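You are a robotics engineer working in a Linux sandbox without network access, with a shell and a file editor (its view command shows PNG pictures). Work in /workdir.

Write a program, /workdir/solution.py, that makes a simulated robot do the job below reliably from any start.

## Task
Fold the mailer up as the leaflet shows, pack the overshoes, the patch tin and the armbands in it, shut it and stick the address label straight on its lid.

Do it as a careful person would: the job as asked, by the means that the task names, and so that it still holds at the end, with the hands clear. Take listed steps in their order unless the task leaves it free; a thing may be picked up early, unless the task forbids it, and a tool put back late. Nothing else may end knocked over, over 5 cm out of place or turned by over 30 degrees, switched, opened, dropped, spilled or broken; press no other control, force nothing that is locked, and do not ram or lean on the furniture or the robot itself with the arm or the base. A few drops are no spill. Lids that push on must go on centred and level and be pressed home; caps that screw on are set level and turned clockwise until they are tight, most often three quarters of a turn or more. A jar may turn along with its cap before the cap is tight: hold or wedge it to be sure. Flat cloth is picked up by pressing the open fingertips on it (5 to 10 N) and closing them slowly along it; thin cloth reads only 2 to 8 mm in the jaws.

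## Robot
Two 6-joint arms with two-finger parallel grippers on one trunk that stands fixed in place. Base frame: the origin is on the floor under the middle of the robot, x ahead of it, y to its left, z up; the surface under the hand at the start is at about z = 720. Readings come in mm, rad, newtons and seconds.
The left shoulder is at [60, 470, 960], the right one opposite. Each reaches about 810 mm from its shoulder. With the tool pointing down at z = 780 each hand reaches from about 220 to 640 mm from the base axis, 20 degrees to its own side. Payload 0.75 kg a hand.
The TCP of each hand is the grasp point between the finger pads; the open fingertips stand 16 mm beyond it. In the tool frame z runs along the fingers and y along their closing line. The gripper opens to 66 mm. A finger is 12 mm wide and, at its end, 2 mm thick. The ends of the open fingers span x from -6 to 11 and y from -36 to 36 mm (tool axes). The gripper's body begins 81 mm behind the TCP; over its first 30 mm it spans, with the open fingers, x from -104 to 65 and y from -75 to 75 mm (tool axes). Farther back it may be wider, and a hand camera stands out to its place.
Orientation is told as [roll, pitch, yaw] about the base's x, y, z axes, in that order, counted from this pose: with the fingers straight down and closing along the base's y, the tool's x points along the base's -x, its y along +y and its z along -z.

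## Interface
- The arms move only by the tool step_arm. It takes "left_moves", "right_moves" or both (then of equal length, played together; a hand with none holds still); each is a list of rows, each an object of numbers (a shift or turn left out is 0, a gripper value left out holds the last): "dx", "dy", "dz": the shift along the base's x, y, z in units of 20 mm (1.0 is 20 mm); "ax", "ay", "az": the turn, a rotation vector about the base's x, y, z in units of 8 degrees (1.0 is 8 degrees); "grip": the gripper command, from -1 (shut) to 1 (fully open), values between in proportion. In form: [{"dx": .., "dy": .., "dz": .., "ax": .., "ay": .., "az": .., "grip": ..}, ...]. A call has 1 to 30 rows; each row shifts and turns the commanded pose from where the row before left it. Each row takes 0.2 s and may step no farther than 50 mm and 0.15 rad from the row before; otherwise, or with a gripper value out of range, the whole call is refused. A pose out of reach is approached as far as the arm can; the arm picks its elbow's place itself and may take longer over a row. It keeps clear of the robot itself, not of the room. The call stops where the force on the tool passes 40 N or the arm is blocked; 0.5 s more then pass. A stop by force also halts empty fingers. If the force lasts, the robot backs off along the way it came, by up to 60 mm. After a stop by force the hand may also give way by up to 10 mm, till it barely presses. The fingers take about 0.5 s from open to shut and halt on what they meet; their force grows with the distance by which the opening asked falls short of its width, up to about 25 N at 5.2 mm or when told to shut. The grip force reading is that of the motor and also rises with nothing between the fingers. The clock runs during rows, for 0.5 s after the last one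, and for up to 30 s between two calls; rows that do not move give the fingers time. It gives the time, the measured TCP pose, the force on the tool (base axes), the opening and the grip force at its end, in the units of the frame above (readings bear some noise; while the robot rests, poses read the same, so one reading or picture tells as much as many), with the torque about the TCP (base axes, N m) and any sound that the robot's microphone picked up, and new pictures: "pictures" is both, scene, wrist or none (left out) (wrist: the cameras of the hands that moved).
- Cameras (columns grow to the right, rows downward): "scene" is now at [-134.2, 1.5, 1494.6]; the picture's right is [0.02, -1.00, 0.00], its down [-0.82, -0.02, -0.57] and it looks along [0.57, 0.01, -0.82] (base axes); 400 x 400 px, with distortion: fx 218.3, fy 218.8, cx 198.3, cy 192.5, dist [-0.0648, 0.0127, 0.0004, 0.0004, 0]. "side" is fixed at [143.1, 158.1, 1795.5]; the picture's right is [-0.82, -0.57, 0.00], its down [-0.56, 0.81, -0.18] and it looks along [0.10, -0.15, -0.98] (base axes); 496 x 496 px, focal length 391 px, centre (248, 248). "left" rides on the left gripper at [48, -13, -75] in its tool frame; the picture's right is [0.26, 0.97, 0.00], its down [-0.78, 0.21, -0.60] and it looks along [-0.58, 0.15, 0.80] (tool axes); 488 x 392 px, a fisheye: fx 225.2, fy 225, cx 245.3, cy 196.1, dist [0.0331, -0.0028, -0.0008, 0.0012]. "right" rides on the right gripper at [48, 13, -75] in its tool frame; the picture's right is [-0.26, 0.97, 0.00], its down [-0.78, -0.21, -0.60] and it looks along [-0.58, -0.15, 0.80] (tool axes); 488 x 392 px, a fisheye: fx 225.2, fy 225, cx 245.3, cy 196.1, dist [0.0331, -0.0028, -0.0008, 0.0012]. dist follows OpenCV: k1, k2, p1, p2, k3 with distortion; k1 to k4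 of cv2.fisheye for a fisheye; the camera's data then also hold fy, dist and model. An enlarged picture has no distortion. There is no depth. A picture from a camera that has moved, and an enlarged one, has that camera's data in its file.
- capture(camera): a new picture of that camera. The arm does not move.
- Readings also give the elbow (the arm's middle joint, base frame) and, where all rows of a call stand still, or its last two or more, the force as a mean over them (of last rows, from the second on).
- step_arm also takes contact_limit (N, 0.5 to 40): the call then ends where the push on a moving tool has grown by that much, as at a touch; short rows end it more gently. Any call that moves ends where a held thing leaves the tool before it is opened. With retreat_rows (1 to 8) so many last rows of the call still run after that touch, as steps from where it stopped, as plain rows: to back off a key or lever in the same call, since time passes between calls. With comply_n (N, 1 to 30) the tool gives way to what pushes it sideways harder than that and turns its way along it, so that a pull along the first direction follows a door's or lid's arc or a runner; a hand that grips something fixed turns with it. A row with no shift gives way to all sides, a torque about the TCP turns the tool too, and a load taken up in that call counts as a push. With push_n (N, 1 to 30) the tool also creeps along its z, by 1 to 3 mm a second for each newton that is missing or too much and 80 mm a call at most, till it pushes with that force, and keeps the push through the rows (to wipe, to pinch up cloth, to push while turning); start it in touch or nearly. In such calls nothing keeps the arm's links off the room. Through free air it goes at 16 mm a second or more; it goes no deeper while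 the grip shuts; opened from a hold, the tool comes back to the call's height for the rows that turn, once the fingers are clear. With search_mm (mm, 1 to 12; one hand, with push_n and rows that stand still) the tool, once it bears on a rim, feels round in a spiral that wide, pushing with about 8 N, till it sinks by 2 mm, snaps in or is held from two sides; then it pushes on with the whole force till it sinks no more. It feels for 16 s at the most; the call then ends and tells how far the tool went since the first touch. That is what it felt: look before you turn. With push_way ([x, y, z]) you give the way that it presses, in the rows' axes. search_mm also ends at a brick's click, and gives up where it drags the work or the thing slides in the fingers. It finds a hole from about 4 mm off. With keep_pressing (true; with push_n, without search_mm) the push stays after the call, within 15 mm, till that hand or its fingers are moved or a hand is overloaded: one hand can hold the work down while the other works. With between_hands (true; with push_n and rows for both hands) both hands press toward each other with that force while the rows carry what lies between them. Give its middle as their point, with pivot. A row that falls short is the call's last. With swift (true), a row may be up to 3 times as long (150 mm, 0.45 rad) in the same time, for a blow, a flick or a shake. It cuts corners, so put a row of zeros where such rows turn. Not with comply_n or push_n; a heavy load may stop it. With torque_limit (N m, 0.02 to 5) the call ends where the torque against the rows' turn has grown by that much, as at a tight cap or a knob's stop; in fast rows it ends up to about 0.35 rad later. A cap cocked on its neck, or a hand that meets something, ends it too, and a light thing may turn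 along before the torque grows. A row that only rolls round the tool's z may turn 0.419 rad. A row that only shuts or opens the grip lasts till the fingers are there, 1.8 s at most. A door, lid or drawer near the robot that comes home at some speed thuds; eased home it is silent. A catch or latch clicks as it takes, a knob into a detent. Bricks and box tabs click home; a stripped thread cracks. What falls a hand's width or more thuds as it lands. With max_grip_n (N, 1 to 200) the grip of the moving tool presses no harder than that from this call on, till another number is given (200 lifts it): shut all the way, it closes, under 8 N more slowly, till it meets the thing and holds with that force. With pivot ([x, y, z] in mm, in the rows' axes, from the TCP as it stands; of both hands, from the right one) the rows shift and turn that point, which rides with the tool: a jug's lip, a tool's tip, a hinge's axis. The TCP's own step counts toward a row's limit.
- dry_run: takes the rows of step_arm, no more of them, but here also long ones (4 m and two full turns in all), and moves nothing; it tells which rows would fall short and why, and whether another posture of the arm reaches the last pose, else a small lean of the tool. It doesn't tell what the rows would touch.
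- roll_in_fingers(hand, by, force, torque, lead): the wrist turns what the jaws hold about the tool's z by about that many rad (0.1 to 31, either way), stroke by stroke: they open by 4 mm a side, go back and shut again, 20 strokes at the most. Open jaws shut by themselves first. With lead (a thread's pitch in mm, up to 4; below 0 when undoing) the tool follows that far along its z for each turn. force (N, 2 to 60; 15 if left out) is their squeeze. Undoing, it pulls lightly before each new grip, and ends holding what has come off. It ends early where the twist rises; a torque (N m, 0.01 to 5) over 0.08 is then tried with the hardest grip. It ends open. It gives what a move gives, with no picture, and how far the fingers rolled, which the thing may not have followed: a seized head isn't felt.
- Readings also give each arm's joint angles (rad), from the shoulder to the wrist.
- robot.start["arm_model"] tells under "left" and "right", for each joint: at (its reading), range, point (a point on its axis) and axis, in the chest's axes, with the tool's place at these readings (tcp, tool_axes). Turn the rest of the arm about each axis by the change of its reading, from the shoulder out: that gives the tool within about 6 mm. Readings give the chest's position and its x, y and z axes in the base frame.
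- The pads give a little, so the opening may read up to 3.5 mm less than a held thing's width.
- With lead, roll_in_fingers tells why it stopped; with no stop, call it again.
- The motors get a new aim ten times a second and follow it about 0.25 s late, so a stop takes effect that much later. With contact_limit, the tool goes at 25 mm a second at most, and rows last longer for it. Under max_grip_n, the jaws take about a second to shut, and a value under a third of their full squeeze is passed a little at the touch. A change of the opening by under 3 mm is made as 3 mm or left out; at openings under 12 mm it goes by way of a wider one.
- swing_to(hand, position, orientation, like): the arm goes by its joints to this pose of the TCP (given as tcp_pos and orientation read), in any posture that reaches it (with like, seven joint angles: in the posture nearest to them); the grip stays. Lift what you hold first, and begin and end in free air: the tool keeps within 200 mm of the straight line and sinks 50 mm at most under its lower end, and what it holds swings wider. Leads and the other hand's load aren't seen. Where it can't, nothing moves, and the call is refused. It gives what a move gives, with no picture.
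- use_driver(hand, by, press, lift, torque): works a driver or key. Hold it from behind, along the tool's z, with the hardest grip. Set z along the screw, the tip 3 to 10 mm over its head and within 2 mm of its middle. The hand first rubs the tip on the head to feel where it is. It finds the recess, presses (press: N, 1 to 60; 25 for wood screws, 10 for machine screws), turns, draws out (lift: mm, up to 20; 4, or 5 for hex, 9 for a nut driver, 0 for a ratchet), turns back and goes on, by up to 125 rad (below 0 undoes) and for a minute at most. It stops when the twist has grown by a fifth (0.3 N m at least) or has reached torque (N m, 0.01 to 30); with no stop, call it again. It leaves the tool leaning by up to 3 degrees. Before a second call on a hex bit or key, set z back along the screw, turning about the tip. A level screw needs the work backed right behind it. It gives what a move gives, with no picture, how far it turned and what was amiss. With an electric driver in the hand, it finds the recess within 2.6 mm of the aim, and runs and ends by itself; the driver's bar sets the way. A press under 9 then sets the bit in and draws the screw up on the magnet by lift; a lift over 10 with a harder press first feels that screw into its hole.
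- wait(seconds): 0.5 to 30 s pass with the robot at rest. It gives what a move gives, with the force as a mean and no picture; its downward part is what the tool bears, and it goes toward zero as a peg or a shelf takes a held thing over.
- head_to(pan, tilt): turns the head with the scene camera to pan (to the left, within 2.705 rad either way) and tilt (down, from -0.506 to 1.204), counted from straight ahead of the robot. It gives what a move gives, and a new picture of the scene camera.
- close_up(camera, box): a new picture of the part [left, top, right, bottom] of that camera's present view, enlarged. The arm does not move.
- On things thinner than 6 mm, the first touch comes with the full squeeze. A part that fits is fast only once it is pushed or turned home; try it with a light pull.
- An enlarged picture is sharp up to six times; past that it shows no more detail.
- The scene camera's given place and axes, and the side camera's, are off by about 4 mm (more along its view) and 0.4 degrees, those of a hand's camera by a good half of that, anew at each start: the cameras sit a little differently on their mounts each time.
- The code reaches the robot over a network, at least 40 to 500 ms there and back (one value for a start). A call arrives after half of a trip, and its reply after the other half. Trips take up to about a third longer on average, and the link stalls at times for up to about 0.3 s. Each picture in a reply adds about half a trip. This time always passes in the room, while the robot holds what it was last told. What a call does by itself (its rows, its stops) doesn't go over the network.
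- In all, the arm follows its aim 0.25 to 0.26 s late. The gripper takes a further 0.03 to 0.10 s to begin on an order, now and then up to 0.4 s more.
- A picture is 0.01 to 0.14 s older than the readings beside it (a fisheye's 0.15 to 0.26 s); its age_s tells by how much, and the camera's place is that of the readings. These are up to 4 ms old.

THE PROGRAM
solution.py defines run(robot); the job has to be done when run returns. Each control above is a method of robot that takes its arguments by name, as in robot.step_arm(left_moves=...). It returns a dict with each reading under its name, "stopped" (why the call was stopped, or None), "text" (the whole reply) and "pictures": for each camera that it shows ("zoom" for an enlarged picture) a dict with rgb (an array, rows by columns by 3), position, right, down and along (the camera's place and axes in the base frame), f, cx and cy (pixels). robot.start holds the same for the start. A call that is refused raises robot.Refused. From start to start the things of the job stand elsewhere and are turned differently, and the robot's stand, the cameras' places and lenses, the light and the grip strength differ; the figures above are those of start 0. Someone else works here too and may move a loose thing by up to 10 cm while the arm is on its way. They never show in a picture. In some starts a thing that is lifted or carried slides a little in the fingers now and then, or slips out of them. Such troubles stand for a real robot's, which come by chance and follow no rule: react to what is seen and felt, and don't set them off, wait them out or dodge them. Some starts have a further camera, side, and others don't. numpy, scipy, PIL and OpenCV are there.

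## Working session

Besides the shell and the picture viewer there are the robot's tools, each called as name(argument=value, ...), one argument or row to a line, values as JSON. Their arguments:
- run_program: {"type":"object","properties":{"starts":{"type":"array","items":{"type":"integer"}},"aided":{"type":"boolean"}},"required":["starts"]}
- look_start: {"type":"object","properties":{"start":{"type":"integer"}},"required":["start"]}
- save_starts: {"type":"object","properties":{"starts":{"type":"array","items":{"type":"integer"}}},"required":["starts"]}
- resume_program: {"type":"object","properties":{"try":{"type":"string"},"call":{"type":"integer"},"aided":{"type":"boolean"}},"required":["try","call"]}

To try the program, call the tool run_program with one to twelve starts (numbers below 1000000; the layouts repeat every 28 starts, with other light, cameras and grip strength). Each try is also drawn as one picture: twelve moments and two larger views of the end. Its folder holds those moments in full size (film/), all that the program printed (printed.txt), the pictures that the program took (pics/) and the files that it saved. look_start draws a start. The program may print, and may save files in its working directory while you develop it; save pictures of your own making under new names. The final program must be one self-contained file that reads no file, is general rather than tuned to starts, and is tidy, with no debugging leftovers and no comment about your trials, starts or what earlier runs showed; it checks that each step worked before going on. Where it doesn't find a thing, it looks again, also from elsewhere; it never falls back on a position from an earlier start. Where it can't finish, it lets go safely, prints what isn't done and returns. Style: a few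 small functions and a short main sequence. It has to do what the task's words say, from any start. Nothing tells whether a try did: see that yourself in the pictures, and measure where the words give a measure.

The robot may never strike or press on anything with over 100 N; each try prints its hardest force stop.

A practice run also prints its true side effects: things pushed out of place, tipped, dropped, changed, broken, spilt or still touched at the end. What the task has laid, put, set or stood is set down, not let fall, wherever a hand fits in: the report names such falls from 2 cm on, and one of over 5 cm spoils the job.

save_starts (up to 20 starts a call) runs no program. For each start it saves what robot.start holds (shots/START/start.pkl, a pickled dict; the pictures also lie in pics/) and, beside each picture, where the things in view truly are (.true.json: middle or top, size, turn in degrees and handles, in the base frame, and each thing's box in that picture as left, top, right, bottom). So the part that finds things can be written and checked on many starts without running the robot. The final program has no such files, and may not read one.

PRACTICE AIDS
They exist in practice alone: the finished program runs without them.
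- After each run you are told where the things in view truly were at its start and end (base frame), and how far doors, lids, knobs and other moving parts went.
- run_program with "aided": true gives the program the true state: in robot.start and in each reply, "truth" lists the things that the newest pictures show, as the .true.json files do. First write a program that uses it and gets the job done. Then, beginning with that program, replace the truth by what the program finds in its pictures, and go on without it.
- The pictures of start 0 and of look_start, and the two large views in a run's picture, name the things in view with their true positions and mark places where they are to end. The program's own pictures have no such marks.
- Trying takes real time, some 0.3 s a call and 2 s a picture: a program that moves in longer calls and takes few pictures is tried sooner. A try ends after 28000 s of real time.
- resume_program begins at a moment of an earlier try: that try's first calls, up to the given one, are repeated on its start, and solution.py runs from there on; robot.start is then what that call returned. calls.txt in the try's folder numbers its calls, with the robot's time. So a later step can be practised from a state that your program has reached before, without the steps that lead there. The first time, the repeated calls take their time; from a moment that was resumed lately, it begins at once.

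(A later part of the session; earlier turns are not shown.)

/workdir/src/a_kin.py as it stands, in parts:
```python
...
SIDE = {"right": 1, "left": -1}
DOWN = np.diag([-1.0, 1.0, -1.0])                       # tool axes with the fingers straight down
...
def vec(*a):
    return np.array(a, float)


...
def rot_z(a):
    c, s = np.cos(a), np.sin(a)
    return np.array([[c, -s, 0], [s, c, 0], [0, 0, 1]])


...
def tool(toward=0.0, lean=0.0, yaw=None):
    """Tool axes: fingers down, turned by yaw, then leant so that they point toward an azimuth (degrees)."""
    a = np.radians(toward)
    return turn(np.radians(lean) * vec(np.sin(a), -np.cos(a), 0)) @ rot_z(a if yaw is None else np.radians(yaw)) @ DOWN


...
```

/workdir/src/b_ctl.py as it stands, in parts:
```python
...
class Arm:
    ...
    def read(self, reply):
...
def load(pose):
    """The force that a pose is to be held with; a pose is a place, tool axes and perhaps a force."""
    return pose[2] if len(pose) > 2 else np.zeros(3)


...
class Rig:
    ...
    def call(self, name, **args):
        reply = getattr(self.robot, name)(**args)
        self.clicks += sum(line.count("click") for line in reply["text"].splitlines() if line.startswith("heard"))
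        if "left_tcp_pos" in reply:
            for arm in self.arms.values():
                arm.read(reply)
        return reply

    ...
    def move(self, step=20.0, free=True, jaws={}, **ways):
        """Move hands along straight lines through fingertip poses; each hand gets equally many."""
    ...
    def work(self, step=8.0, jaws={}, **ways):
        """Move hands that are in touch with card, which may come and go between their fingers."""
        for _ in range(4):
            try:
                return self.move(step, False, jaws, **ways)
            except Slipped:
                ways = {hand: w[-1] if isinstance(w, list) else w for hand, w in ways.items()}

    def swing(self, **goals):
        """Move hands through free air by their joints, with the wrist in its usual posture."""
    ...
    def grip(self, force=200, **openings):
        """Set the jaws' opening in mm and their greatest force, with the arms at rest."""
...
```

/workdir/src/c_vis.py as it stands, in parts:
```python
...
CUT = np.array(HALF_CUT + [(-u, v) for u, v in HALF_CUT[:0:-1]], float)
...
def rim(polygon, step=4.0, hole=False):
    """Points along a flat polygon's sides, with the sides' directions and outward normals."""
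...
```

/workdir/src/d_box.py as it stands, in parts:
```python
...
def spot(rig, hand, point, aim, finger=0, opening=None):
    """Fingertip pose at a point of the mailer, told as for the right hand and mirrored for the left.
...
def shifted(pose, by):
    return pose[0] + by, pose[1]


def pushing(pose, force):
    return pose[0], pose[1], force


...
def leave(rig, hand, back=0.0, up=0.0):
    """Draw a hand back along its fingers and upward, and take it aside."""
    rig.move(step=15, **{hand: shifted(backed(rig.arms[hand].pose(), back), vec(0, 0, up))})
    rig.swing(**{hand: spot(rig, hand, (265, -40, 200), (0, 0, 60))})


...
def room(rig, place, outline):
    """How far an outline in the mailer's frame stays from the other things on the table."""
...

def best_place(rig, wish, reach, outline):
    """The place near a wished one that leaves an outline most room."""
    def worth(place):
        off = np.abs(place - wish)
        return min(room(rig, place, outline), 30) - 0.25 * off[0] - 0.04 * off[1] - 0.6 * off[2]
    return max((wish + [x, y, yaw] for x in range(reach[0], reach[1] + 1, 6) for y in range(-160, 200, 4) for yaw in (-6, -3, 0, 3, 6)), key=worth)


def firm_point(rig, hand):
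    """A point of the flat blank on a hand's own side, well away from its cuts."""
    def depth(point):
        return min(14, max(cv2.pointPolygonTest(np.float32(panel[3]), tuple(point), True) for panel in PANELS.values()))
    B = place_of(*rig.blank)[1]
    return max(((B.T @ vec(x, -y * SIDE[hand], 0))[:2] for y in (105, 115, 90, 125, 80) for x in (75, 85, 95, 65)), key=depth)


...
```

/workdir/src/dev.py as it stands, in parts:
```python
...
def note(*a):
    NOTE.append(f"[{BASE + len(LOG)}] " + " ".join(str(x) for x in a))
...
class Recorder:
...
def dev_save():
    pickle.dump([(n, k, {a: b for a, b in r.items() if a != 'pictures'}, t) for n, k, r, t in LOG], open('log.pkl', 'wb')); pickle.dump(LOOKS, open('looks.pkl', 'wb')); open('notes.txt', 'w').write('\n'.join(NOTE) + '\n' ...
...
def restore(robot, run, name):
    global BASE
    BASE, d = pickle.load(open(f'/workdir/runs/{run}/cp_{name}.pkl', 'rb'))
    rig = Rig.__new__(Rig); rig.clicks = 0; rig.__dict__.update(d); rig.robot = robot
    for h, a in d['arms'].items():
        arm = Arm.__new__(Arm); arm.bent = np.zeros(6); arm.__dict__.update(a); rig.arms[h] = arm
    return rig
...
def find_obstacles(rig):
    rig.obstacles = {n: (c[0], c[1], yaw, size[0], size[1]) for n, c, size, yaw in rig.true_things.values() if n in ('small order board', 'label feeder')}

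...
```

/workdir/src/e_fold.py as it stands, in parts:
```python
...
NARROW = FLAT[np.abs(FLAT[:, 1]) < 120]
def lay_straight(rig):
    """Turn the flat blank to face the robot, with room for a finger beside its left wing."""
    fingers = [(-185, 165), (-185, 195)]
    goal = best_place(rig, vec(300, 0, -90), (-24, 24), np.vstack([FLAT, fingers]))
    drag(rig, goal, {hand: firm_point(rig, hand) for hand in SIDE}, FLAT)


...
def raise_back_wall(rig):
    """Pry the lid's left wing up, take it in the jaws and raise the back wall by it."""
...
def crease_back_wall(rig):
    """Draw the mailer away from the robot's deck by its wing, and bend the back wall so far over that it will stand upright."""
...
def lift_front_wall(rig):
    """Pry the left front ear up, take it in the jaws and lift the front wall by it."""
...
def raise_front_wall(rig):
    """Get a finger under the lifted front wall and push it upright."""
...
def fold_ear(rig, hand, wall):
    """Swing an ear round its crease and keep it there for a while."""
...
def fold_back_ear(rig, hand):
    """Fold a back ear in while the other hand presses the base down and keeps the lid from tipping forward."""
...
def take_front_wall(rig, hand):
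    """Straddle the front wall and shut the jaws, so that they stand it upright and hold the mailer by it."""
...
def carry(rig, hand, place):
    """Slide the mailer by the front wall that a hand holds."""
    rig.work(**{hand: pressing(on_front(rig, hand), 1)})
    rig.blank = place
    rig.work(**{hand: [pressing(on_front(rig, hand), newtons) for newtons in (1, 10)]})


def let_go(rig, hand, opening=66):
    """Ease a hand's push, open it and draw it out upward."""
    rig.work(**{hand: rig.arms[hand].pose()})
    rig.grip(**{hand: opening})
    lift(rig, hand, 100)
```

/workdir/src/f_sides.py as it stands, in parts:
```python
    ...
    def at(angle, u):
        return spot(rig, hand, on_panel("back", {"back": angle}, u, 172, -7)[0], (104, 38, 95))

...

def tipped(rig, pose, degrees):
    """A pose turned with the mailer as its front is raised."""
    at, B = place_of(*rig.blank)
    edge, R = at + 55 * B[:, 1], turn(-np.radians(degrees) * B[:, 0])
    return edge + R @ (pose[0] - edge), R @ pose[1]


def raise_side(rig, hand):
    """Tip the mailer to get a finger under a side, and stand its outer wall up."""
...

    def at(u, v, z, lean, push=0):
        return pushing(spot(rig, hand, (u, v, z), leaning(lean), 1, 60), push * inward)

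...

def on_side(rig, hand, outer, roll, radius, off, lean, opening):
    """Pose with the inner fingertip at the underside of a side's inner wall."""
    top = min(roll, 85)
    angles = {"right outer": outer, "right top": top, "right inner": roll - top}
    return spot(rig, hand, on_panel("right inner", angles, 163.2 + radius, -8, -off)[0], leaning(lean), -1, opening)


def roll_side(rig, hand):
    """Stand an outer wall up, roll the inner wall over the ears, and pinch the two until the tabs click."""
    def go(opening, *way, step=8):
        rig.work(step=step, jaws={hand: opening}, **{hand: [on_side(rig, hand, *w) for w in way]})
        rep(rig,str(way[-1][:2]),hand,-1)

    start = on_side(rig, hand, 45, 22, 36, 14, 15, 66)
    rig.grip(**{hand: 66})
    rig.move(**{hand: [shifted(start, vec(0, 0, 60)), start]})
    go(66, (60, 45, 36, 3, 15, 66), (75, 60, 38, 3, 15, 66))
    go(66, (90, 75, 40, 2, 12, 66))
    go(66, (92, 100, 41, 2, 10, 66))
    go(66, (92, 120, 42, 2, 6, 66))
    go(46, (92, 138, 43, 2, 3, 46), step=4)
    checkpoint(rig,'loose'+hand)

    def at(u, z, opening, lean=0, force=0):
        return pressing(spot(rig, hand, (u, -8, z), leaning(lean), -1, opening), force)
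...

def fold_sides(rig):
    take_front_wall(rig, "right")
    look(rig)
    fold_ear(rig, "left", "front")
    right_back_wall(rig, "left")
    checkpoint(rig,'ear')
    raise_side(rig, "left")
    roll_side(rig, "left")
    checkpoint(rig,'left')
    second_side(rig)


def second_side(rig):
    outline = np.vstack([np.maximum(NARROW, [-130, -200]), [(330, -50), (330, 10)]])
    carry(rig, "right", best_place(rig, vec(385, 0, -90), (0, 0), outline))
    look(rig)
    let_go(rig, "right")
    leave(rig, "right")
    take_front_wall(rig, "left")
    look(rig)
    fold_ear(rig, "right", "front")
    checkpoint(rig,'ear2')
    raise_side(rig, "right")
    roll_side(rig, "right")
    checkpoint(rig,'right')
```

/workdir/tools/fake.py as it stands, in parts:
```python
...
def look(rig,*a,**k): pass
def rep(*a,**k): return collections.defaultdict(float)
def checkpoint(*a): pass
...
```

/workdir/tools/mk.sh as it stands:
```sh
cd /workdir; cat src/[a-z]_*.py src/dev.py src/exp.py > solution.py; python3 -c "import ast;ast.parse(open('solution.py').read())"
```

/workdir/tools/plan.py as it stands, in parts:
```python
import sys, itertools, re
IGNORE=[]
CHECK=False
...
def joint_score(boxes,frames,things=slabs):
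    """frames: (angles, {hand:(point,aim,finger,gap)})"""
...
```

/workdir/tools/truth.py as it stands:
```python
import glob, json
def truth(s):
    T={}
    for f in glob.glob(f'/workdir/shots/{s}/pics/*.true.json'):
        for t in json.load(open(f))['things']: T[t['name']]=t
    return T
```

```bash
cd /workdir && cat > /tmp/q2.py <<'E'
exec(open('/workdir/tools/plan.py').read())
def leaning(lean,fw=9,yaw=180): return tool(0, fw, 0) @ DOWN @ tool(90, lean, yaw)
def spin(lean,fw,roll): return tool(0, fw, 0) @ DOWN @ tool(90, lean, 0) @ rot_z(np.radians(roll))
hold=((36,-52.5,4),(90,14,-90),1,3)
W=((244,-25,40,38,0,0),(206,-25,16,38,0,0),(190,-10,28,30,5,25),(160,-5,42,25,25,35),(146,-5,60,22,42,35),(123,-5,75,18,62,30),(96,-5,81,14,82,20),(81,-5,79,12,93,20))
for roll in (0,-20,-35,20,35):
  print('roll',roll)
  for u,v,z,lean,o,t in W:
    ang={'back':86,'front':90,'left back ear':88,'right back ear':88,'left front ear':92,'left outer':o,'left top':t}
    best=max((joint_score([vec(385,y,-90) for y in (-100,0,100)],[(ang,{'left':((u,v,z),spin(L,fw,roll),-1,60),'right':hold})],lambda b:[]),L,fw) for L in (lean,lean+8,lean+16) for fw in (0,9,18))
    print('  ',(u,z,lean),best)
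E
sed -i 's/^IGNORE=\[\]/IGNORE=[]/' tools/plan.py; sed -i '1a IGNORE+=["right finger-","right .*-table","right fish-front"]' /tmp/q2.py; python3 /tmp/q2.py
```

```text
roll 0
   (244, 40, 38) ((23.4, 'ik0'), 54, 18)
   (206, 16, 38) ((23.4, 'ik0'), 54, 18)
   (190, 28, 30) ((23.4, 'ik0'), 46, 18)
   (160, 42, 25) ((23.4, 'ik0'), 41, 9)
   (146, 60, 22) ((23.4, 'ik0'), 38, 9)
   (123, 75, 18) ((23.4, 'ik0'), 34, 9)
   (96, 81, 14) ((23.4, 'ik0'), 30, 9)
   (81, 79, 12) ((8.4, 'ik0'), 28, 18)
roll -20
   (244, 40, 38) ((23.4, 'ik0'), 54, 18)
   (206, 16, 38) ((23.4, 'ik0'), 54, 18)
   (190, 28, 30) ((23.4, 'ik0'), 46, 18)
   (160, 42, 25) ((23.4, 'ik0'), 41, 9)
   (146, 60, 22) ((23.4, 'ik0'), 38, 0)
   (123, 75, 18) ((23.4, 'ik0'), 34, 9)
   (96, 81, 14) ((8.5, 'L d405-flap0'), 14, 18)
   (81, 79, 12) ((8.4, 'L d405-flap0'), 20, 18)
roll -35
   (244, 40, 38) ((23.4, 'ik0'), 54, 18)
   (206, 16, 38) ((23.4, 'ik0'), 54, 9)
   (190, 28, 30) ((23.4, 'ik0'), 46, 18)
   (160, 42, 25) ((23.4, 'ik0'), 41, 0)
   (146, 60, 22) ((23.4, 'ik0'), 38, 0)
   (123, 75, 18) ((23.4, 'ik0'), 34, 9)
   (96, 81, 14) ((17.8, 'ik0'), 14, 18)
   (81, 79, 12) ((16.9, 'L finger-R fish0'), 12, 18)
roll 20
   (244, 40, 38) ((23.4, 'ik0'), 54, 18)
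   (206, 16, 38) ((23.4, 'ik0'), 54, 18)
   (190, 28, 30) ((23.4, 'ik0'), 46, 18)
   (160, 42, 25) ((23.4, 'ik0'), 41, 9)
   (146, 60, 22) ((23.4, 'ik0'), 38, 9)
   (123, 75, 18) ((23.4, 'ik0'), 34, 9)
   (96, 81, 14) ((23.4, 'ik0'), 30, 9)
   (81, 79, 12) ((23.4, 'ik0'), 28, 9)
roll 35
   (244, 40, 38) ((23.4, 'ik0'), 54, 18)
   (206, 16, 38) ((23.4, 'ik0'), 54, 18)
   (190, 28, 30) ((23.4, 'ik0'), 46, 18)
   (160, 42, 25) ((23.4, 'ik0'), 41, 9)
   (146, 60, 22) ((23.4, 'ik0'), 38, 9)
   (123, 75, 18) ((23.4, 'ik0'), 34, 9)
   (96, 81, 14) ((23.4, 'ik0'), 14, 18)
   (81, 79, 12) ((23.4, 'ik0'), 12, 18)
```

```bash
cd /workdir && cat > /tmp/q3.py <<'E'
exec(open('/workdir/tools/plan.py').read())
sys.path.insert(0,'/workdir/tools'); from layouts import things as lay
FLAT = rim(CUT, 8.0)[0][:, :2]; NARROW = FLAT[np.abs(FLAT[:, 1]) < 120]
class G: pass
for s in range(28):
    T,o=lay(s); rig=G(); rig.obstacles={n: (c[0], c[1], yaw, size[0], size[1]) for n, c, size, yaw in o.values() if n in ('small order board', 'label feeder')}
    out=[]
    for ext in (330,226):
        O=np.vstack([np.maximum(NARROW,[-100,-62]),[(ext,-50),(ext,10),(280 if ext>280 else 226,-20)]])
        ok=[y for y in range(-200,260,4) if room(rig,vec(385,y,-90),O)>12]
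        out.append((min(ok),max(ok)) if ok else None)
    ok=[y for y in range(-200,260,4) if room(rig,vec(385,y,-90),NARROW)>6]
    print(s,out,'both flat',(min(ok),max(ok)) if ok else None,np.round(rig.obstacles['label feeder'][:3]))
E
python3 /tmp/q3.py
```

```text
0 [(40, 104), (-60, 104)] both flat (-64, -16) [ 382. -373. -108.]
1 [(-200, 256), (-200, 256)] both flat (-200, 216) [ 494. -221.  -79.]
2 [(4, 104), (-96, 104)] both flat (-104, 76) [ 440. -397.  -89.]
3 [(-20, 40), (-104, 40)] both flat (-116, -76) [ 381. -429. -125.]
4 [(120, 256), (16, 256)] both flat (8, 156) [ 366. -291. -102.]
5 [(-200, 256), (-200, 256)] both flat (-200, 144) [ 451. -202.  -87.]
6 [(172, 248), (72, 248)] both flat (-200, 132) [ 391. -233.  -82.]
7 [(-200, 256), (-200, 256)] both flat (-200, 212) [ 421. -214.  -87.]
8 [(88, 192), (-12, 192)] both flat (-20, 128) [ 415. -326. -109.]
9 [(136, 148), (36, 148)] both flat (28, 28) [ 406. -283. -118.]
10 [(48, 72), (-52, 72)] both flat (-56, -24) [ 411. -356.  -74.]
11 [(92, 156), (4, 156)] both flat (-4, 36) [ 450. -292.  -61.]
12 [(160, 172), (60, 172)] both flat (-200, 64) [ 389. -244.  -82.]
13 [(104, 140), (16, 140)] both flat (8, 24) [ 417. -300.  -60.]
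14 [(52, 152), (-32, 152)] both flat (-40, 48) [ 377. -354. -117.]
15 [(-4, 120), (-108, 120)] both flat (-116, 36) [ 359. -427. -121.]
16 [(48, 112), (-56, 112)] both flat (-60, -8) [ 402. -357.  -84.]
17 [(148, 256), (52, 256)] both flat (-200, 196) [ 417. -251.  -73.]
18 [(-4, 256), (-4, 256)] both flat (-20, 200) [ 502. -244. -111.]
19 [(140, 256), (36, 256)] both flat (-200, 148) [ 353. -273. -105.]
20 [(-64, 56), (-136, 56)] both flat (-144, -64) [ 435. -459. -129.]
21 [(-116, 60), (-116, 60)] both flat (-120, 0) [ 496. -391.  -68.]
22 [(52, 136), (52, 136)] both flat (44, 80) [ 479. -255. -100.]
23 [(-200, 204), (-200, 204)] both flat (-200, 88) [ 409. -261.  -77.]
24 [(96, 188), (4, 188)] both flat (-4, 108) [ 390. -315. -118.]
25 [(-200, 256), (-200, 256)] both flat (-200, 164) [ 423. -251.  -51.]
26 [(48, 212), (-56, 212)] both flat (-64, 100) [ 434. -361.  -97.]
27 [(-200, 256), (-200, 256)] both flat (-200, 216) [ 434. -222.  -63.]
```

```bash
cd /workdir && cat tools/layouts.py | head -30; python3 - <<'E'
import json
T=json.load(open('/workdir/shots/9/pics/000_scene.true.json')) if __import__('os').path.exists('/workdir/shots/9/pics/000_scene.true.json') else None
print(T if T is None else [t for t in (T if isinstance(T,list) else T['things']) if 'mailer' not in t['name']])
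E
ls shots/9 shots/9/pics
```

```text
import sys; sys.path.insert(0,'/workdir/tools')
import numpy as np
from truth import truth
def rect(c,size,yaw):
    a=np.radians(yaw); R=np.array([[np.cos(a),-np.sin(a)],[np.sin(a),np.cos(a)]])
    return np.array([[1,1],[1,-1],[-1,-1],[-1,1]])*np.array(size[:2])/2@R.T+np.array(c[:2])
def things(s):
    T=truth(s); out={}
    for n in ('overshoes','patch tin','armbands','small order board','label feeder'):
        if n in T: out[n]=(n,np.array(T[n]['centre']),T[n]['size'],T[n]['yaw'])
    if 'label feeder' not in out:
        l=T['address label']; a=np.radians(l['yaw']+90)
        out['label feeder']=('label feeder',np.r_[np.array(l['centre'][:2])+43*np.array([np.cos(a),np.sin(a)]),757.5],[120,118,75],l['yaw'])
    if 'small order board' not in out:
        a,b=np.array(T['overshoes']['centre']),np.array(T['armbands']['centre']); out['small order board']=('small order board',np.r_[((a*1.1+b)/2.1)[:2],724.5],[270,150,9],np.degrees(np.arctan2(*(a-b)[1::-1])))
    return T,out
if __name__=='__main__':
    for s in range(28):
        T,o=things(s); row=[]
        def span(n,x0,x1):
            P=rect(*o[n][1:]); Q=np.vstack([np.linspace(a,b,60) for a,b in zip(P,np.roll(P,-1,0))]); Q=Q[(Q[:,0]>x0)&(Q[:,0]<x1)]
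            return (Q[:,1].min(),Q[:,1].max()) if len(Q) else (700,-700)
        for xc in (290,330,375):
            row.append((int(span('small order board',xc-55,xc+55)[0]),int(span('label feeder',xc-55,xc+55)[1])))
        m=T['mailer']
        print(s,m['centre'][:2],m['yaw'],'|',row,[a-b for a,b in row],'feeder',o['label feeder'][1][:2].round(),'all',int(span('small order board',0,900)[0]),int(span('label feeder',0,900)[1]))
[{'name': 'overshoes', 'centre': [394.0, 490.0, 737.0], 'size': [85.0, 48.0, 17.0], 'yaw': 93.0, 'tilt': 0, 'foot_top_z': [729.0, 746.0], 'box': [101, 130, 123, 142]}, {'name': 'patch tin', 'centre': [415.0, 392.0, 737.0], 'size': [48.0, 48.0, 16.0], 'yaw': 9.0, 'tilt': 0, 'foot_top_z': [729.0, 745.0], 'box': [129, 129, 141, 140]}, {'name': 'armbands', 'centre': [418.0, 314.0, 737.0], 'size': [60.0, 36.0, 16.0], 'yaw': 14.0, 'tilt': 0, 'foot_top_z': [729.0, 745.0], 'box': [148, 130, 158, 144]}, {'name': 'address label', 'centre': [368.0, -263.0, 795.0], 'size': [60.0, 80.0, 0.0], 'yaw': -118.0, 'tilt': 0, 'foot_top_z': [794.0, 796.0], 'box': [284, 148, 307, 171]}, {'name': 'small order board', 'centre': [408.0, 406.0, 724.0], 'size': [150.0, 270.0, 9.0], 'yaw': 9.0, 'tilt': 0, 'foot_top_z': [720.0, 729.0], 'box': [98, 123, 165, 153]}]
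shots/9:
pics
start.pkl

shots/9/pics:
000_left.json
000_left.png
000_left.true.json
000_right.json
000_right.png
000_right.true.json
000_scene.json
000_scene.png
000_scene.true.json
000_side.json
000_side.png
000_side.true.json
```

```bash
cd /workdir && python3 - <<'E'
import re
s=open('src/f_sides.py').read()
a=s.index('def leaning'); b=s.index('def tipped')
s=s[:a]+'''def leaning(lean, yaw=180):
    """Aim of a hand that works on a side from outside, with its jaws across the wall."""
    return tool(0, 9, 0) @ DOWN @ tool(90, lean, yaw)


'''+s[b:]
a=s.index('    def at(u, v, z, lean, push=0):'); b=s.index('def on_side')
s=s[:a]+'''    def at(u, v, z, lean, push=0, yaw=0):
        return pushing(spot(rig, hand, (u, v, z), leaning(lean, yaw), -1, 60), push * inward)

    rig.grip(**{hand: 60})
    rig.swing(**{hand: at(240, -22, 130, 38)})
    rig.work(**{holder: [tipped(rig, held, angle) for angle in (0, 9, 18, 27)]})
    rep(rig,'tipped',holder)
    rig.move(step=10, **{hand: [at(240, -22, 45, 38), at(226, -22, 20, 38)]})
    rig.work(step=5, **{hand: at(206, -22, 18, 38, 1)})
    rep(rig,'under',hand,-1)
    rig.work(step=5, **{hand: [at(202, -20, 19, 37, 2), at(198, -17, 22, 35, 2), at(194, -14, 25, 32, 2), at(190, -10, 28, 30, 2)],
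                        holder: [tipped(rig, held, 17), tipped(rig, held, 8), held[:2], held]})
    rep(rig,'bent',hand,-1)
    rig.work(step=5, **{hand: [at(u, -5, z, lean, 3, yaw) for u, z, lean, yaw in (
        (172, 28, 28, 0), (160, 42, 26, -5), (146, 60, 26, -12), (123, 75, 26, -20), (96, 81, 24, -25), (81, 79, 22, -30))]})
    rig.call("wait", seconds=3)
    rep(rig,'stood',hand,-1)
    rig.move(step=12, **{hand: [at(125, -5, 90, 22, 0, -25), at(190, -5, 135, 15)]})
    leave(rig, hand)
    look(rig)


'''+s[b:]
s=s.replace('''    rig.move(**{hand: [shifted(start, vec(0, 0, 60)), start]})
''','''    rig.swing(**{hand: shifted(start, vec(0, 0, 70))})
    rig.move(**{hand: start})
''')
a=s.index('def second_side')
s=s[:a]+'''def second_side(rig):
    outline = np.vstack([np.maximum(NARROW, [-130, -200]), [(330, -60), (330, -10), (280, -35)]])
    carry(rig, "right", best_place(rig, vec(385, 0, -90), (-48, 0), outline, 18))
    note('CLEAR', 'place', {str(rig.blank.round()): round(room(rig, rig.blank, outline))})
    look(rig)
    let_go(rig, "right")
    leave(rig, "right")
    take_front_wall(rig, "left")
    look(rig)
    fold_ear(rig, "right", "front")
    checkpoint(rig,'ear2')
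    raise_side(rig, "right")
    roll_side(rig, "right")
    checkpoint(rig,'right')
'''
s=s.replace('''def fold_sides(rig):
''','''def fold_sides(rig):
''')
open('src/f_sides.py','w').write(s)
s=open('src/d_box.py').read()
a=s.index('def best_place'); b=s.index('def firm_point')
s=s[:a]+'''def best_place(rig, wish, reach, outline, turns=6):
    """The place near a wished one that leaves an outline most room."""
    def worth(place):
        off = np.abs(place - wish)
        return min(room(rig, place, outline), 25) - off @ [0.15, 0.04, 0.4] - 0.15 * max(0, off[1] - 70)
    return max((wish + [x, y, yaw] for x in range(reach[0], reach[1] + 1, 8) for y in range(-160, 200, 4)
                for yaw in range(-turns, turns + 1, 3)), key=worth)


'''+s[b:]
open('src/d_box.py','w').write(s)
E
cat > /tmp/all.txt <<'E'
find_obstacles(rig); lay_straight(rig); P=[rig.blank.round()]; raise_back_wall(rig); crease_back_wall(rig); P.append(rig.blank.round()); note('CLEAR','place',{str(P)+str(s):round(room(rig,rig.blank,NARROW))});lift_front_wall(rig); raise_front_wall(rig)
for h in SIDE: fold_back_ear(rig,h)
fold_sides(rig)
E
time python3 tools/fake.py "$(cat /tmp/all.txt)" $(seq 0 27) | sed 's/array//g' | cut -c1-1800 | grep -v 'finger-' 
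```

```text
raise_back_wall:827 L rail-overshoes 5@0x2
work:276<raise_back_wall:828 L rail-overshoes 5@0x2
place [([300.,   0., -90.]), ([385., -36., -90.])]0 29@0x1; [385.  52. -90.] 28@0x1; [([300.,   4., -90.]), ([385.,  80., -90.])]1 28@1x1; [385.  80. -90.] 28@1x1; [([300.,   0., -90.]), ([385.,   0., -90.])]2 54@2x1; [385.  20. -90.] 29@2x1; [([300., -60., -90.]), ([385., -96., -90.])]3 24@3x1; [385.  -4. -87.] 24@3x1; [([300.,  32., -90.]), ([385.,  28., -90.])]4 28@4x1; [ 385.   28. -108.] 27@4x1; [([300.,  24., -90.]), ([385., 108., -90.])]5 25@5x1; [ 377.   60. -108.] 25@5x1; [([300.,  72., -90.]), ([385.,  84., -90.])]6 26@6x1; [ 385.   80. -102.] 25@6x1; [([292.,  20., -93.]), ([385., 100., -90.])]7 28@7x1; [377. 100. -96.] 27@7x1; [([300.,   0., -90.]), ([385.,   0., -90.])]8 27@8x1; [385.   4. -99.] 26@8x1; [([300.,   8., -90.]), ([385.,  28., -90.])]9 7@9x1; [385.  68. -99.] 26@9x1; [([300., -24., -90.]), ([385., -36., -84.])]10 26@10x1; [385.  40. -96.] 24@10x1; [([300.,   0., -90.]), ([385.,  20., -90.])]11 25@11x1; [385.  16. -93.] 28@11x1; [([300.,  60., -90.]), ([385.,  60., -90.])]12 10@12x1; [ 377.   68. -102.] 26@12x1; [([300.,   0., -90.]), ([385.,  12., -96.])]13 19@13x1; [385.  12. -99.] 25@13x1; [([300.,   0., -90.]), ([385.,   0., -90.])]14 47@14x1; [385.  76. -90.] 28@14x1; [([300.,   0., -90.]), ([385.,   0., -90.])]15 36@15x1; [385.   8. -90.] 27@15x1; [([300., -20., -90.]), ([385., -28., -90.])]16 29@16x1; [385.  56. -90.] 25@16x1; [([300.,  40., -90.]), ([385.,  68., -90.])]17 28@17x1; [377.  60. -96.] 26@17x1; [([300.,   0., -90.]), ([385.,  32., -90.])]18 26@18x1; [385.  32. -90.] 26@18x1; [([300.,  52., -90.]), ([385.,  44., -90.])]19 28@19x1; [ 385.   68. -108.] 25@19x1; [([300., -12., -90.]), ([385., -84., -90.])]20 28@20x1; [385.   0.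 -90.] 40@20x2; [([300., -40., -90.]), ([385., -24., -90.])]21 26@21x1; [([300.,   0., -90.]), ([385.,  
fold_back_ear:959 L rail-L wing 0@0x28; L rail-lid 0@0x28; R rail-R wing 0@0x28; R rail-lid 0@0x28
fold_back_ear:960 L rail-lid 0@0x28; L rail-L wing 0@0x28; R rail-lid 0@0x28; R rail-R wing 0@0x28
work:276<fold_ear:945 R d405-flap 5@0x28; R d405-R wing 2@0x28; R rail-R wing 5@0x28; L d405-flap 5@0x28; L d405-L wing 2@0x28; L rail-L wing 5@0x28; R fish-label feeder -5@18x2
fold_back_ear:964 L rail-lid 0@0x28; L rail-L wing 0@0x28; R rail-lid 0@0x28; R rail-R wing 0@0x28
work:276<raise_side:1036 R rail-lid 0@0x28; R rail-R wing 0@0x28; R wrist-flap 0@1x26; R motor-flap 0@1x27; L rail-lid 0@0x28; L rail-L wing 0@0x28; L wrist-flap 5@0x28; L motor-flap 1@0x28; R leant -8@5x2
work:276<roll_side:1082 L rail-R fish 0@0x28; R rail-L fish 0@0x28
work:276<roll_side:1090 L rail-R fish 0@0x28; R rail-L fish 0@0x28
work:276<roll_side:1088 L rail-R fish 3@0x28; R rail-L fish 3@0x28
work:276<roll_side:1092 L rail-R fish 4@0x28; R rail-L fish 4@0x28
crease_back_wall:848 L rail-L wing 0@7x6; L rail-leaflet 6@13x1
press:688<hold:707 R leant -9@3x3
press:689<hold:707 R leant -10@3x3
work:276<raise_front_wall:914 L fish-R rail 4@3x2
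leave:698<raise_front_wall:920 R leant -7@3x2
drag:754<lay_straight:802 swing R leant -8@7x2
press:688<drag:755 R leant -8@7x2
press:689<drag:755 R leant -7@7x1
fold_ear:944<fold_back_ear:962 R fish-label feeder -6@18x1
time 426
real	1m33.552s
user	2m43.061s
sys	0m0.949s
```

```bash
cd /workdir && python3 - <<'E'
s=open('src/f_sides.py').read()
s=s.replace("    note('CLEAR', 'place', {str(rig.blank.round()): round(room(rig, rig.blank, outline))})\n","")
open('src/f_sides.py','w').write(s)
E
cat > src/exp.py <<'E'
def run(robot):
    robot=Recorder(robot)
    try:
        rig=restore(robot,'064_start9','straight'); look(rig); find_obstacles(rig)
        raise_back_wall(rig); crease_back_wall(rig); checkpoint(rig,'back')
        lift_front_wall(rig); raise_front_wall(rig); checkpoint(rig,'front')
        for h in SIDE: fold_back_ear(rig,h)
        checkpoint(rig,'ears')
        fold_sides(rig)
    except Exception: print(traceback.format_exc()[-400:])
    finally: dev_save()
E
sh tools/mk.sh
```

```text
(no output)
```

resume_program(
  try="064_start9",
  call=60,
  aided=true,
)

```text
start 9: the program ran to its end; ended at 243 s after 100 calls; force stops 0; side effects: none; picture: runs/076_start9/film.png
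truly, at the start (base frame, mm): mailer middle [333.0, 29.0, 721.0], turned -91.0 degrees; overshoes middle [394.0, 490.0, 737.0], turned 93.0 degrees; mailer inside top [337.0, 29.0, 723.0], turned -91.0 degrees; patch tin middle [415.0, 392.0, 737.0], turned 9.0 degrees; armbands middle [418.0, 314.0, 737.0], turned 14.0 degrees; address label middle [368.0, -263.0, 795.0], turned -118.0 degrees; mailer front wall middle [247.0, 30.0, 721.0], turned to 0.0 degrees (shut 90.0, open 0.0); mailer right front ear middle [247.0, -83.0, 721.0], turned to -0.0 degrees (shut 90.0, open 0.0); small order board middle [408.0, 406.0, 724.0], turned 9.0 degrees; mailer right outer wall middle [331.0, -96.0, 721.0], turned to -0.0 degrees (shut 90.0, open 0.0); mailer back wall middle [418.0, 29.0, 721.0], turned to -0.0 degrees (shut 90.0, open 0.0); mailer left front ear middle [250.0, 144.0, 721.0], turned to -0.0 degrees (shut 90.0, open 0.0); mailer left outer wall middle [334.0, 154.0, 721.0], turned to -0.0 degrees (shut 90.0, open 0.0); mailer right wall top middle [331.0, -130.0, 721.0], turned to 0.0 degrees (shut 90.0, open 0.0); mailer right back ear middle [416.0, -85.0, 721.0], turned to 0.0 degrees (shut 90.0, open 0.0); mailer left wall top middle [334.0, 189.0, 721.0], turned to 0.0 degrees (shut 90.0, open 0.0)
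truly, at the end (base frame, mm): mailer middle [287.0, -7.0, 721.0], turned -94.0 degrees; overshoes middle [394.0, 490.0, 737.0], turned 93.0 degrees; mailer inside top [291.0, -7.0, 723.0], turned -94.0 degrees; patch tin middle [415.0, 392.0, 737.0], turned 9.0 degrees; armbands middle [418.0, 314.0, 737.0], turned 14.0 degrees; address label middle [368.0, -263.0, 795.0], turned -118.0 degrees; mailer front wall middle [202.0, -1.0, 722.0], turned to 0.0 degrees (shut 90.0, open 0.0); mailer right front ear middle [194.0, -114.0, 722.0], turned to 0.0 degrees (shut 90.0, open 0.0); mailer left front ear middle [212.0, 113.0, 722.0], turned to 0.0 degrees (shut 90.0, open 0.0); mailer left outer wall middle [296.0, 118.0, 722.0], turned to 0.0 degrees (shut 90.0, open 0.0); mailer left wall top middle [299.0, 152.0, 722.0], turned to 0.0 degrees (shut 90.0, open 0.0); mailer right outer wall middle [277.0, -132.0, 722.0], turned to 0.0 degrees (shut 90.0, open 0.0); mailer left inner wall middle [301.0, 186.0, 722.0], turned to 0.0 degrees (shut 90.0, open 0.0); mailer right wall top middle [275.0, -167.0, 722.0], turned to -0.0 degrees (shut 90.0, open 0.0); mailer back wall middle [372.0, -14.0, 722.0], turned to 0.0 degrees (shut 90.0, open 0.0); mailer right back ear middle [362.0, -127.0, 722.0], turned to 0.1 degrees (shut 90.0, open 0.0)
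truly, parts that move: mailer front wall turns from 90 (shut) to 0 (open) degrees: 0 at the start, 0 to 0 on the way, 0 at the end; mailer right front ear turns from 90 (shut) to 0 (open) degrees: -0 at the start, -0 to -0 on the way, 0 at the end; mailer right outer wall turns from 90 (shut) to 0 (open) degrees: -0 at the start, -0 to -0 on the way, 0 at the end; mailer back wall turns from 90 (shut) to 0 (open) degrees: -0 at the start, -0 to -0 on the way, 0 at the end; mailer left front ear turns from 90 (shut) to 0 (open) degrees: -0 at the start, -0 to -0 on the way, 0 at the end; mailer left outer wall turns from 90 (shut) to 0 (open) degrees: -0 at the start, -0 to -0 on the way, 0 at the end; mailer right wall top turns from 90 (shut) to 0 (open) degrees: 0 at the start, 0 to 0 on the way, -0 at the end; mailer right back ear turns from 90 (shut) to 0 (open) degrees: 0 at the start, 0 to 0.1 on the way, 0.1 at the end
cp back 155
^^^^^^^^^^^^^^^^^^^^^^^^^^^^^^^^^^^^^^^^^^^^^^^^^^^^^^^^^^^^
  File "solution.py", line 265, in move
    reply = self.play(paths, jaws)
  File "solution.py", line 1266, in _checked
    return _play(self, full, jaws)
  File "solution.py", line 242, in play
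    raise (Slipped if "left the tool" in why else Trouble)("the arm was stopped: " + why)
<run_path>.Trouble: the arm was stopped: out of reach
```

```bash
cd /workdir && sh tools/last.sh 'leant|CLEAR'
```

```text
runs/076_start9
[65] look @296,1,722,-93
[76] look 
[78] push [133.1 182.5 0.9] 0.9 52.3
[80] pried [110.5 175.8 37.6] [-3.5 3.3 -6.7] 59.7 | 
[90] look 
[102] look @292,-1,721,-94
[106] up [104.7 84.1 122.5] [10.4 -3.5 -5.5] 0.0 | 
[115] look @287,-7,721,-94
[116] carried [106.1 124.9 103.7] [-18.9 4.2 4.6] 0.0 | 
[118] 70 [105.5 96.3 114.7] [16.6 -4.2 -7.5] 0.0 | 
[120] 85 [109.6 60.1 101.8] [13.9 -3.3 -8.2] 0.0 | 
[122] 100 [110.9 26.3 101.8] [12.1 -3.5 -7.4] 0.0 | 
[124] 115 [111.5 -2.8 95.6] [10.5 -4.2 -7.8] 0.0 | 
[126] 130 [112. -26.5 87. ] [6.6 -2.9 -3.4] 0.0 | 
[128] 140 [110.1 -39.8 79.5] [5.8 -2. 5.4] 0.0 | 
[131] (array([-1.1, 5.6, -6.7]), np.float64(1.3219625389792782)) [112.2 -52.6 60.2] [5.8 -2.1 2.5] 0.0 | 
[134] (array([2.7, 3. , -3. ]), np.float64(0.0)) [145.7 42.5 63.9] [-4.3 2. 5.1] 0.0 | 
[137] (array([3.3, 2.7, -2.6]), np.float64(0.0)) [145.4 43.1 64.3] [-2.7 2.1 0.2] 0.0 | 
[140] (array([3.7, 2.3, -2.4]), np.float64(0.0)) [145. 43.6 64.5] [-1.3 2.3 0. ] 0.0 | 
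[143] (array([1.7, 3.3, -2.8]), np.float64(0.0)) [145.9 41.5 64.1] [5.5 -1.8 -0.6] 0.0 | 
[145] back [108.6 55.4 124.9] [-12.2 2.9 3.8] 0.0 | 
[155] look 
[155] CHECKPOINT back
[160] TEXT ['right hand out of reach, approached as far as the arm can: row 6 (row 6: th']
```

View /workdir/runs/076_start9/film.png

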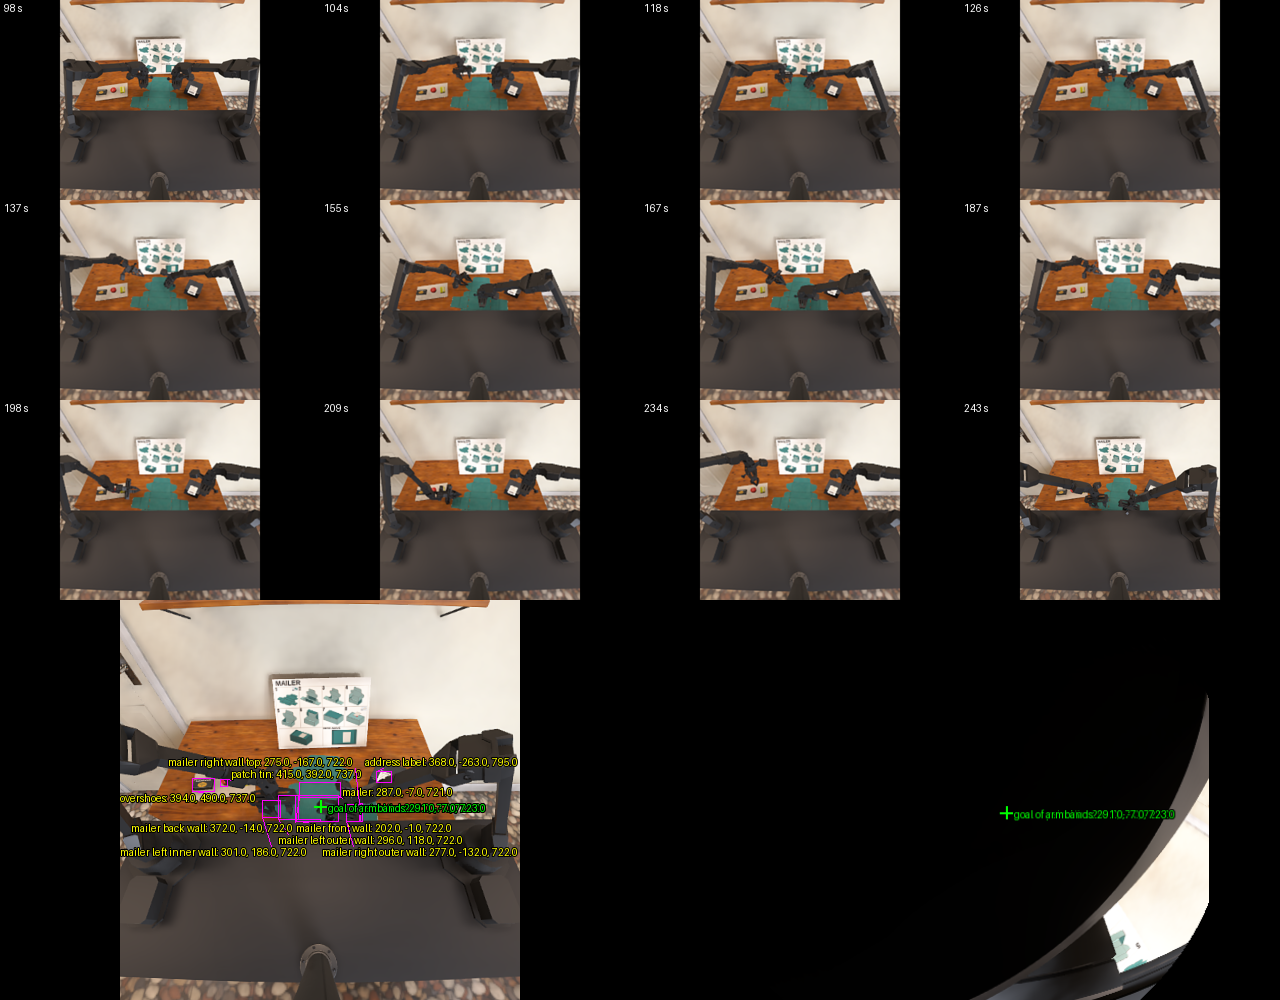

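```bash
cd /workdir && cat tools/trace.py; head -20 runs/076_start9/notes.txt | cut -c1-250; grep -h -E ' push | pried' runs/0[3-7]*/notes.txt | cut -c1-100 | tail -60
```

```text
"""python3 tools/trace.py run cpRun cpName a b : fingertip places in the box frame for logged calls a..b"""
import sys,pickle
CHECK=False
src=open('/workdir/solution.py').read(); exec(compile(src,'/workdir/solution.py','exec'))
run_,cprun,cp,a,b=sys.argv[1:6]
rig=restore(None,cprun,cp); L=pickle.load(open(f'/workdir/runs/{run_}/log.pkl','rb'))
for k,(name,kw,r,t) in enumerate(L):
    n=BASE+k+1
    if int(a)<=n<=int(b) and 'left_tcp_pos' in r:
        out=[]
        for h,arm in rig.arms.items():
            arm.read(r); p,R=arm.pose(); at,B=place_of(*rig.blank)
            f=[B.T@(p+R[:,1]*s*arm.gap/2-at) for s in (1,-1)]
            out.append(f"{h[0]} {f[0] if arm.gap<2 else str(f[0])+str(f[1])} F{arm.force}")
        print(n,name[:4],[f"{k[0]}{len(v)}" for k,v in kw.items() if 'moves' in k],round(r['time_s'],1),*out)
[65] look mailer@[296.0, 1.0, 722.0],-93.0,0
[76] look mailer@[296.0, 1.0, 722.0],-93.0,0
[78] push [133.1 182.5   0.9] 0.9 52.3
[80] pried [110.5 175.8  37.6] [-3.5  3.3 -6.7] 59.7
[81]       mailer@[296.0, 1.0, 722.0],-93.0,0
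[90] look mailer@[296.0, 1.0, 722.0],-93.0,0
[102] look mailer@[292.0, -1.0, 721.0],-94.0,0
[106] up [104.7  84.1 122.5] [10.4 -3.5 -5.5] 0.0
[107]       mailer@[291.0, -2.0, 721.0],-95.0,0
[115] look mailer@[287.0, -7.0, 721.0],-94.0,0
[116] carried [106.1 124.9 103.7] [-18.9   4.2   4.6] 0.0
[117]       mailer@[287.0, -7.0, 721.0],-94.0,0
[118] 70 [105.5  96.3 114.7] [16.6 -4.2 -7.5] 0.0
[119]       mailer@[287.0, -7.0, 721.0],-94.0,0
[120] 85 [109.6  60.1 101.8] [13.9 -3.3 -8.2] 0.0
[121]       mailer@[287.0, -7.0, 721.0],-94.0,0
[122] 100 [110.9  26.3 101.8] [12.1 -3.5 -7.4] 0.0
[123]       mailer@[287.0, -7.0, 721.0],-94.0,0
[124] 115 [111.5  -2.8  95.6] [10.5 -4.2 -7.8] 0.0
[125]       mailer@[287.0, -7.0, 721.0],-94.0,0
[106] pried [ 41.2 -87.   39.9] [-2.4  2.2 -8.3] 66.1
[104] pried [  0.  -96.4  25.3] [-11.7   2.8  -8.9] 63.8
[104] pried [  0.4 -81.5  32.9] [-2.2  2.4 -7.8] 62.3
[104] pried [ 34.9 -97.7  34.1] [-10.3   3.6  -9.2] 63.5
[76] side pried [193.   -3.9  53.1] [-2.4  8.5  1. ] 66.1
[75] side pried [195.5  -3.2  51.7] [-1.   8.2  0.2] 66.1
[134] pried [ 35.3 -84.9  39.3] [-2.8  3.5 -8.1] 62.6
[70] push [222.5  -0.8   0.1] [-6.1 12.7  5.7] 66.1
[74] side pried [200.4   0.   50.9] [-1.9  4.3 -5.5] 66.1
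[86] push [134.1 178.8  -0. ] [-17.2  21.4   8.1] 66.1
[131] push [142.4 -79.   -0.2] [-6.4 21.1 18.5] 66.1
[134] pried [120.  -79.7  40.5] [-1.4  1.9 -7.8] 66.1
[70] push [223.1  -0.6   0.4] [-7.9 12.4  8.4] 66.1
[74] side pried [196.4   0.9  52. ] [ 1.6 -1.1 -6.5] 65.5
[86] push [138.3  80.2  -0.1] [-7.  13.1  8.7] 66.1
[89] pried [120.4  79.   39.5] [-3.1  5.1 -6.1] 65.8
[105] push [139.3  80.7  -0. ] [-10.6 -16.2  10.3] 66.1
[108] pried [123.6  79.5  36.2] [-4.5 -6.5 -4.9] 66.1
[148] push [142.8 -80.4  -0. ] [-6.6 20.3 17.3] 66.1
[151] pried [118.3 -80.5  41.2] [-0.6  6.7 -4.8] 66.1
[167] push [137.3 -84.1   0.6] [ -4.4 -11.    7.4] 66.1
[170] pried [120.5 -84.5  37.5] [-1.9 -2.4 -9.2] 66.1
[151] push  [137.7 -82.7   1.3] g61.2 |err -0.33  0.15  0.13  0.18 |slack -0.08 -1.02 -0.42 -0.16 |l
[162] push  [137.4 -80.7   2.1] g61.8 |err -0.73  0.16  0.26  0.04 |slack  0.02 -0.92 -0.41  0.11 |l
[182] push  [138.  -81.7   1.9] g61.5 |err -0.49  0.06  0.12  0.40 |slack  0.11 -0.67 -0.40 -0.40 |l
[239] push [223.   -0.2   0.2] 1.5 62.5
[242] side pried [197.7  -1.8  49. ] [-0.4  4.4 -6.6] 60.0
[239] push [222.9   0.8  -0.2] 1.5 62.5
[241] pried [199.   -1.4  48.4] [-1.8  5.9 -7.4] 60.3
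[69] push [220.9   0.3   0.4] 0.9 62.5
[71] pried [199.    1.4  49.9] [-1.6  6.4 -6.5] 60.0
[69] push [221.3   2.    0.1] 0.9 62.5
[71] pried [200.2   2.2  49.8] [-1.3  6.8 -7. ] 60.0
[69] push [220.8   1.3  -0.1] 1.2 62.5
[71] pried [199.8   1.1  49.7] [-2.7  8.5 -5.3] 60.3
[106] push [220.5  -1.    0. ] 1.2 58.0
[108] pried [200.7  -0.9  46.3] [ -3.4 -10.5  -5.2] 61.2
[69] push [222.2  -1.4  -0.3] 0.9 62.5
[71] pried [213.7  -1.3  33.9] [-2.2 -9.2 -8.7] 60.6
[239] push [222.9   0.   -0.1] 1.8 62.5
[241] pried [197.   -3.1  48.7] [-1.3  5.  -7. ] 60.3
[69] push [220.8   2.1  -0.2] 0.9 62.5
[71] pried [202.1   1.2  49. ] [-2.7  6.2 -6.4] 60.0
[89] push [221.6  -0.8   0.2] 0.9 61.0
[91] pried [200.6  -0.3  48.5] [-2.5 -5.8 -8.1] 60.9
[112] push [133.5 181.3   0. ] 0.9 46.3
[114] pried [123.1 181.3  32.3] [-5.1 11.5 -2.5] 61.5
[157] push [  26.5 -115.1   -0.2] 1.2 61.7
[166] push [138.1 -78.6   0.1] 1.2 48.3
[168] pried [121.5 -79.2  37.8] [-3.2  7.5 -5.3] 60.0
[112] push [133.4 181.7   0.7] 0.9 52.3
[114] pried [122.2 179.   33.7] [-3.8  8.8 -5.2] 61.2
[202] push [137.3 -77.9   0.2] 1.2 48.3
[204] pried [118.7 -79.2  39. ] [-2.   2.5 -8.9] 59.7
[78] push [133.1 182.5   0.9] 0.9 52.3
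[80] pried [110.5 175.8  37.6] [-3.5  3.3 -6.7] 59.7
```

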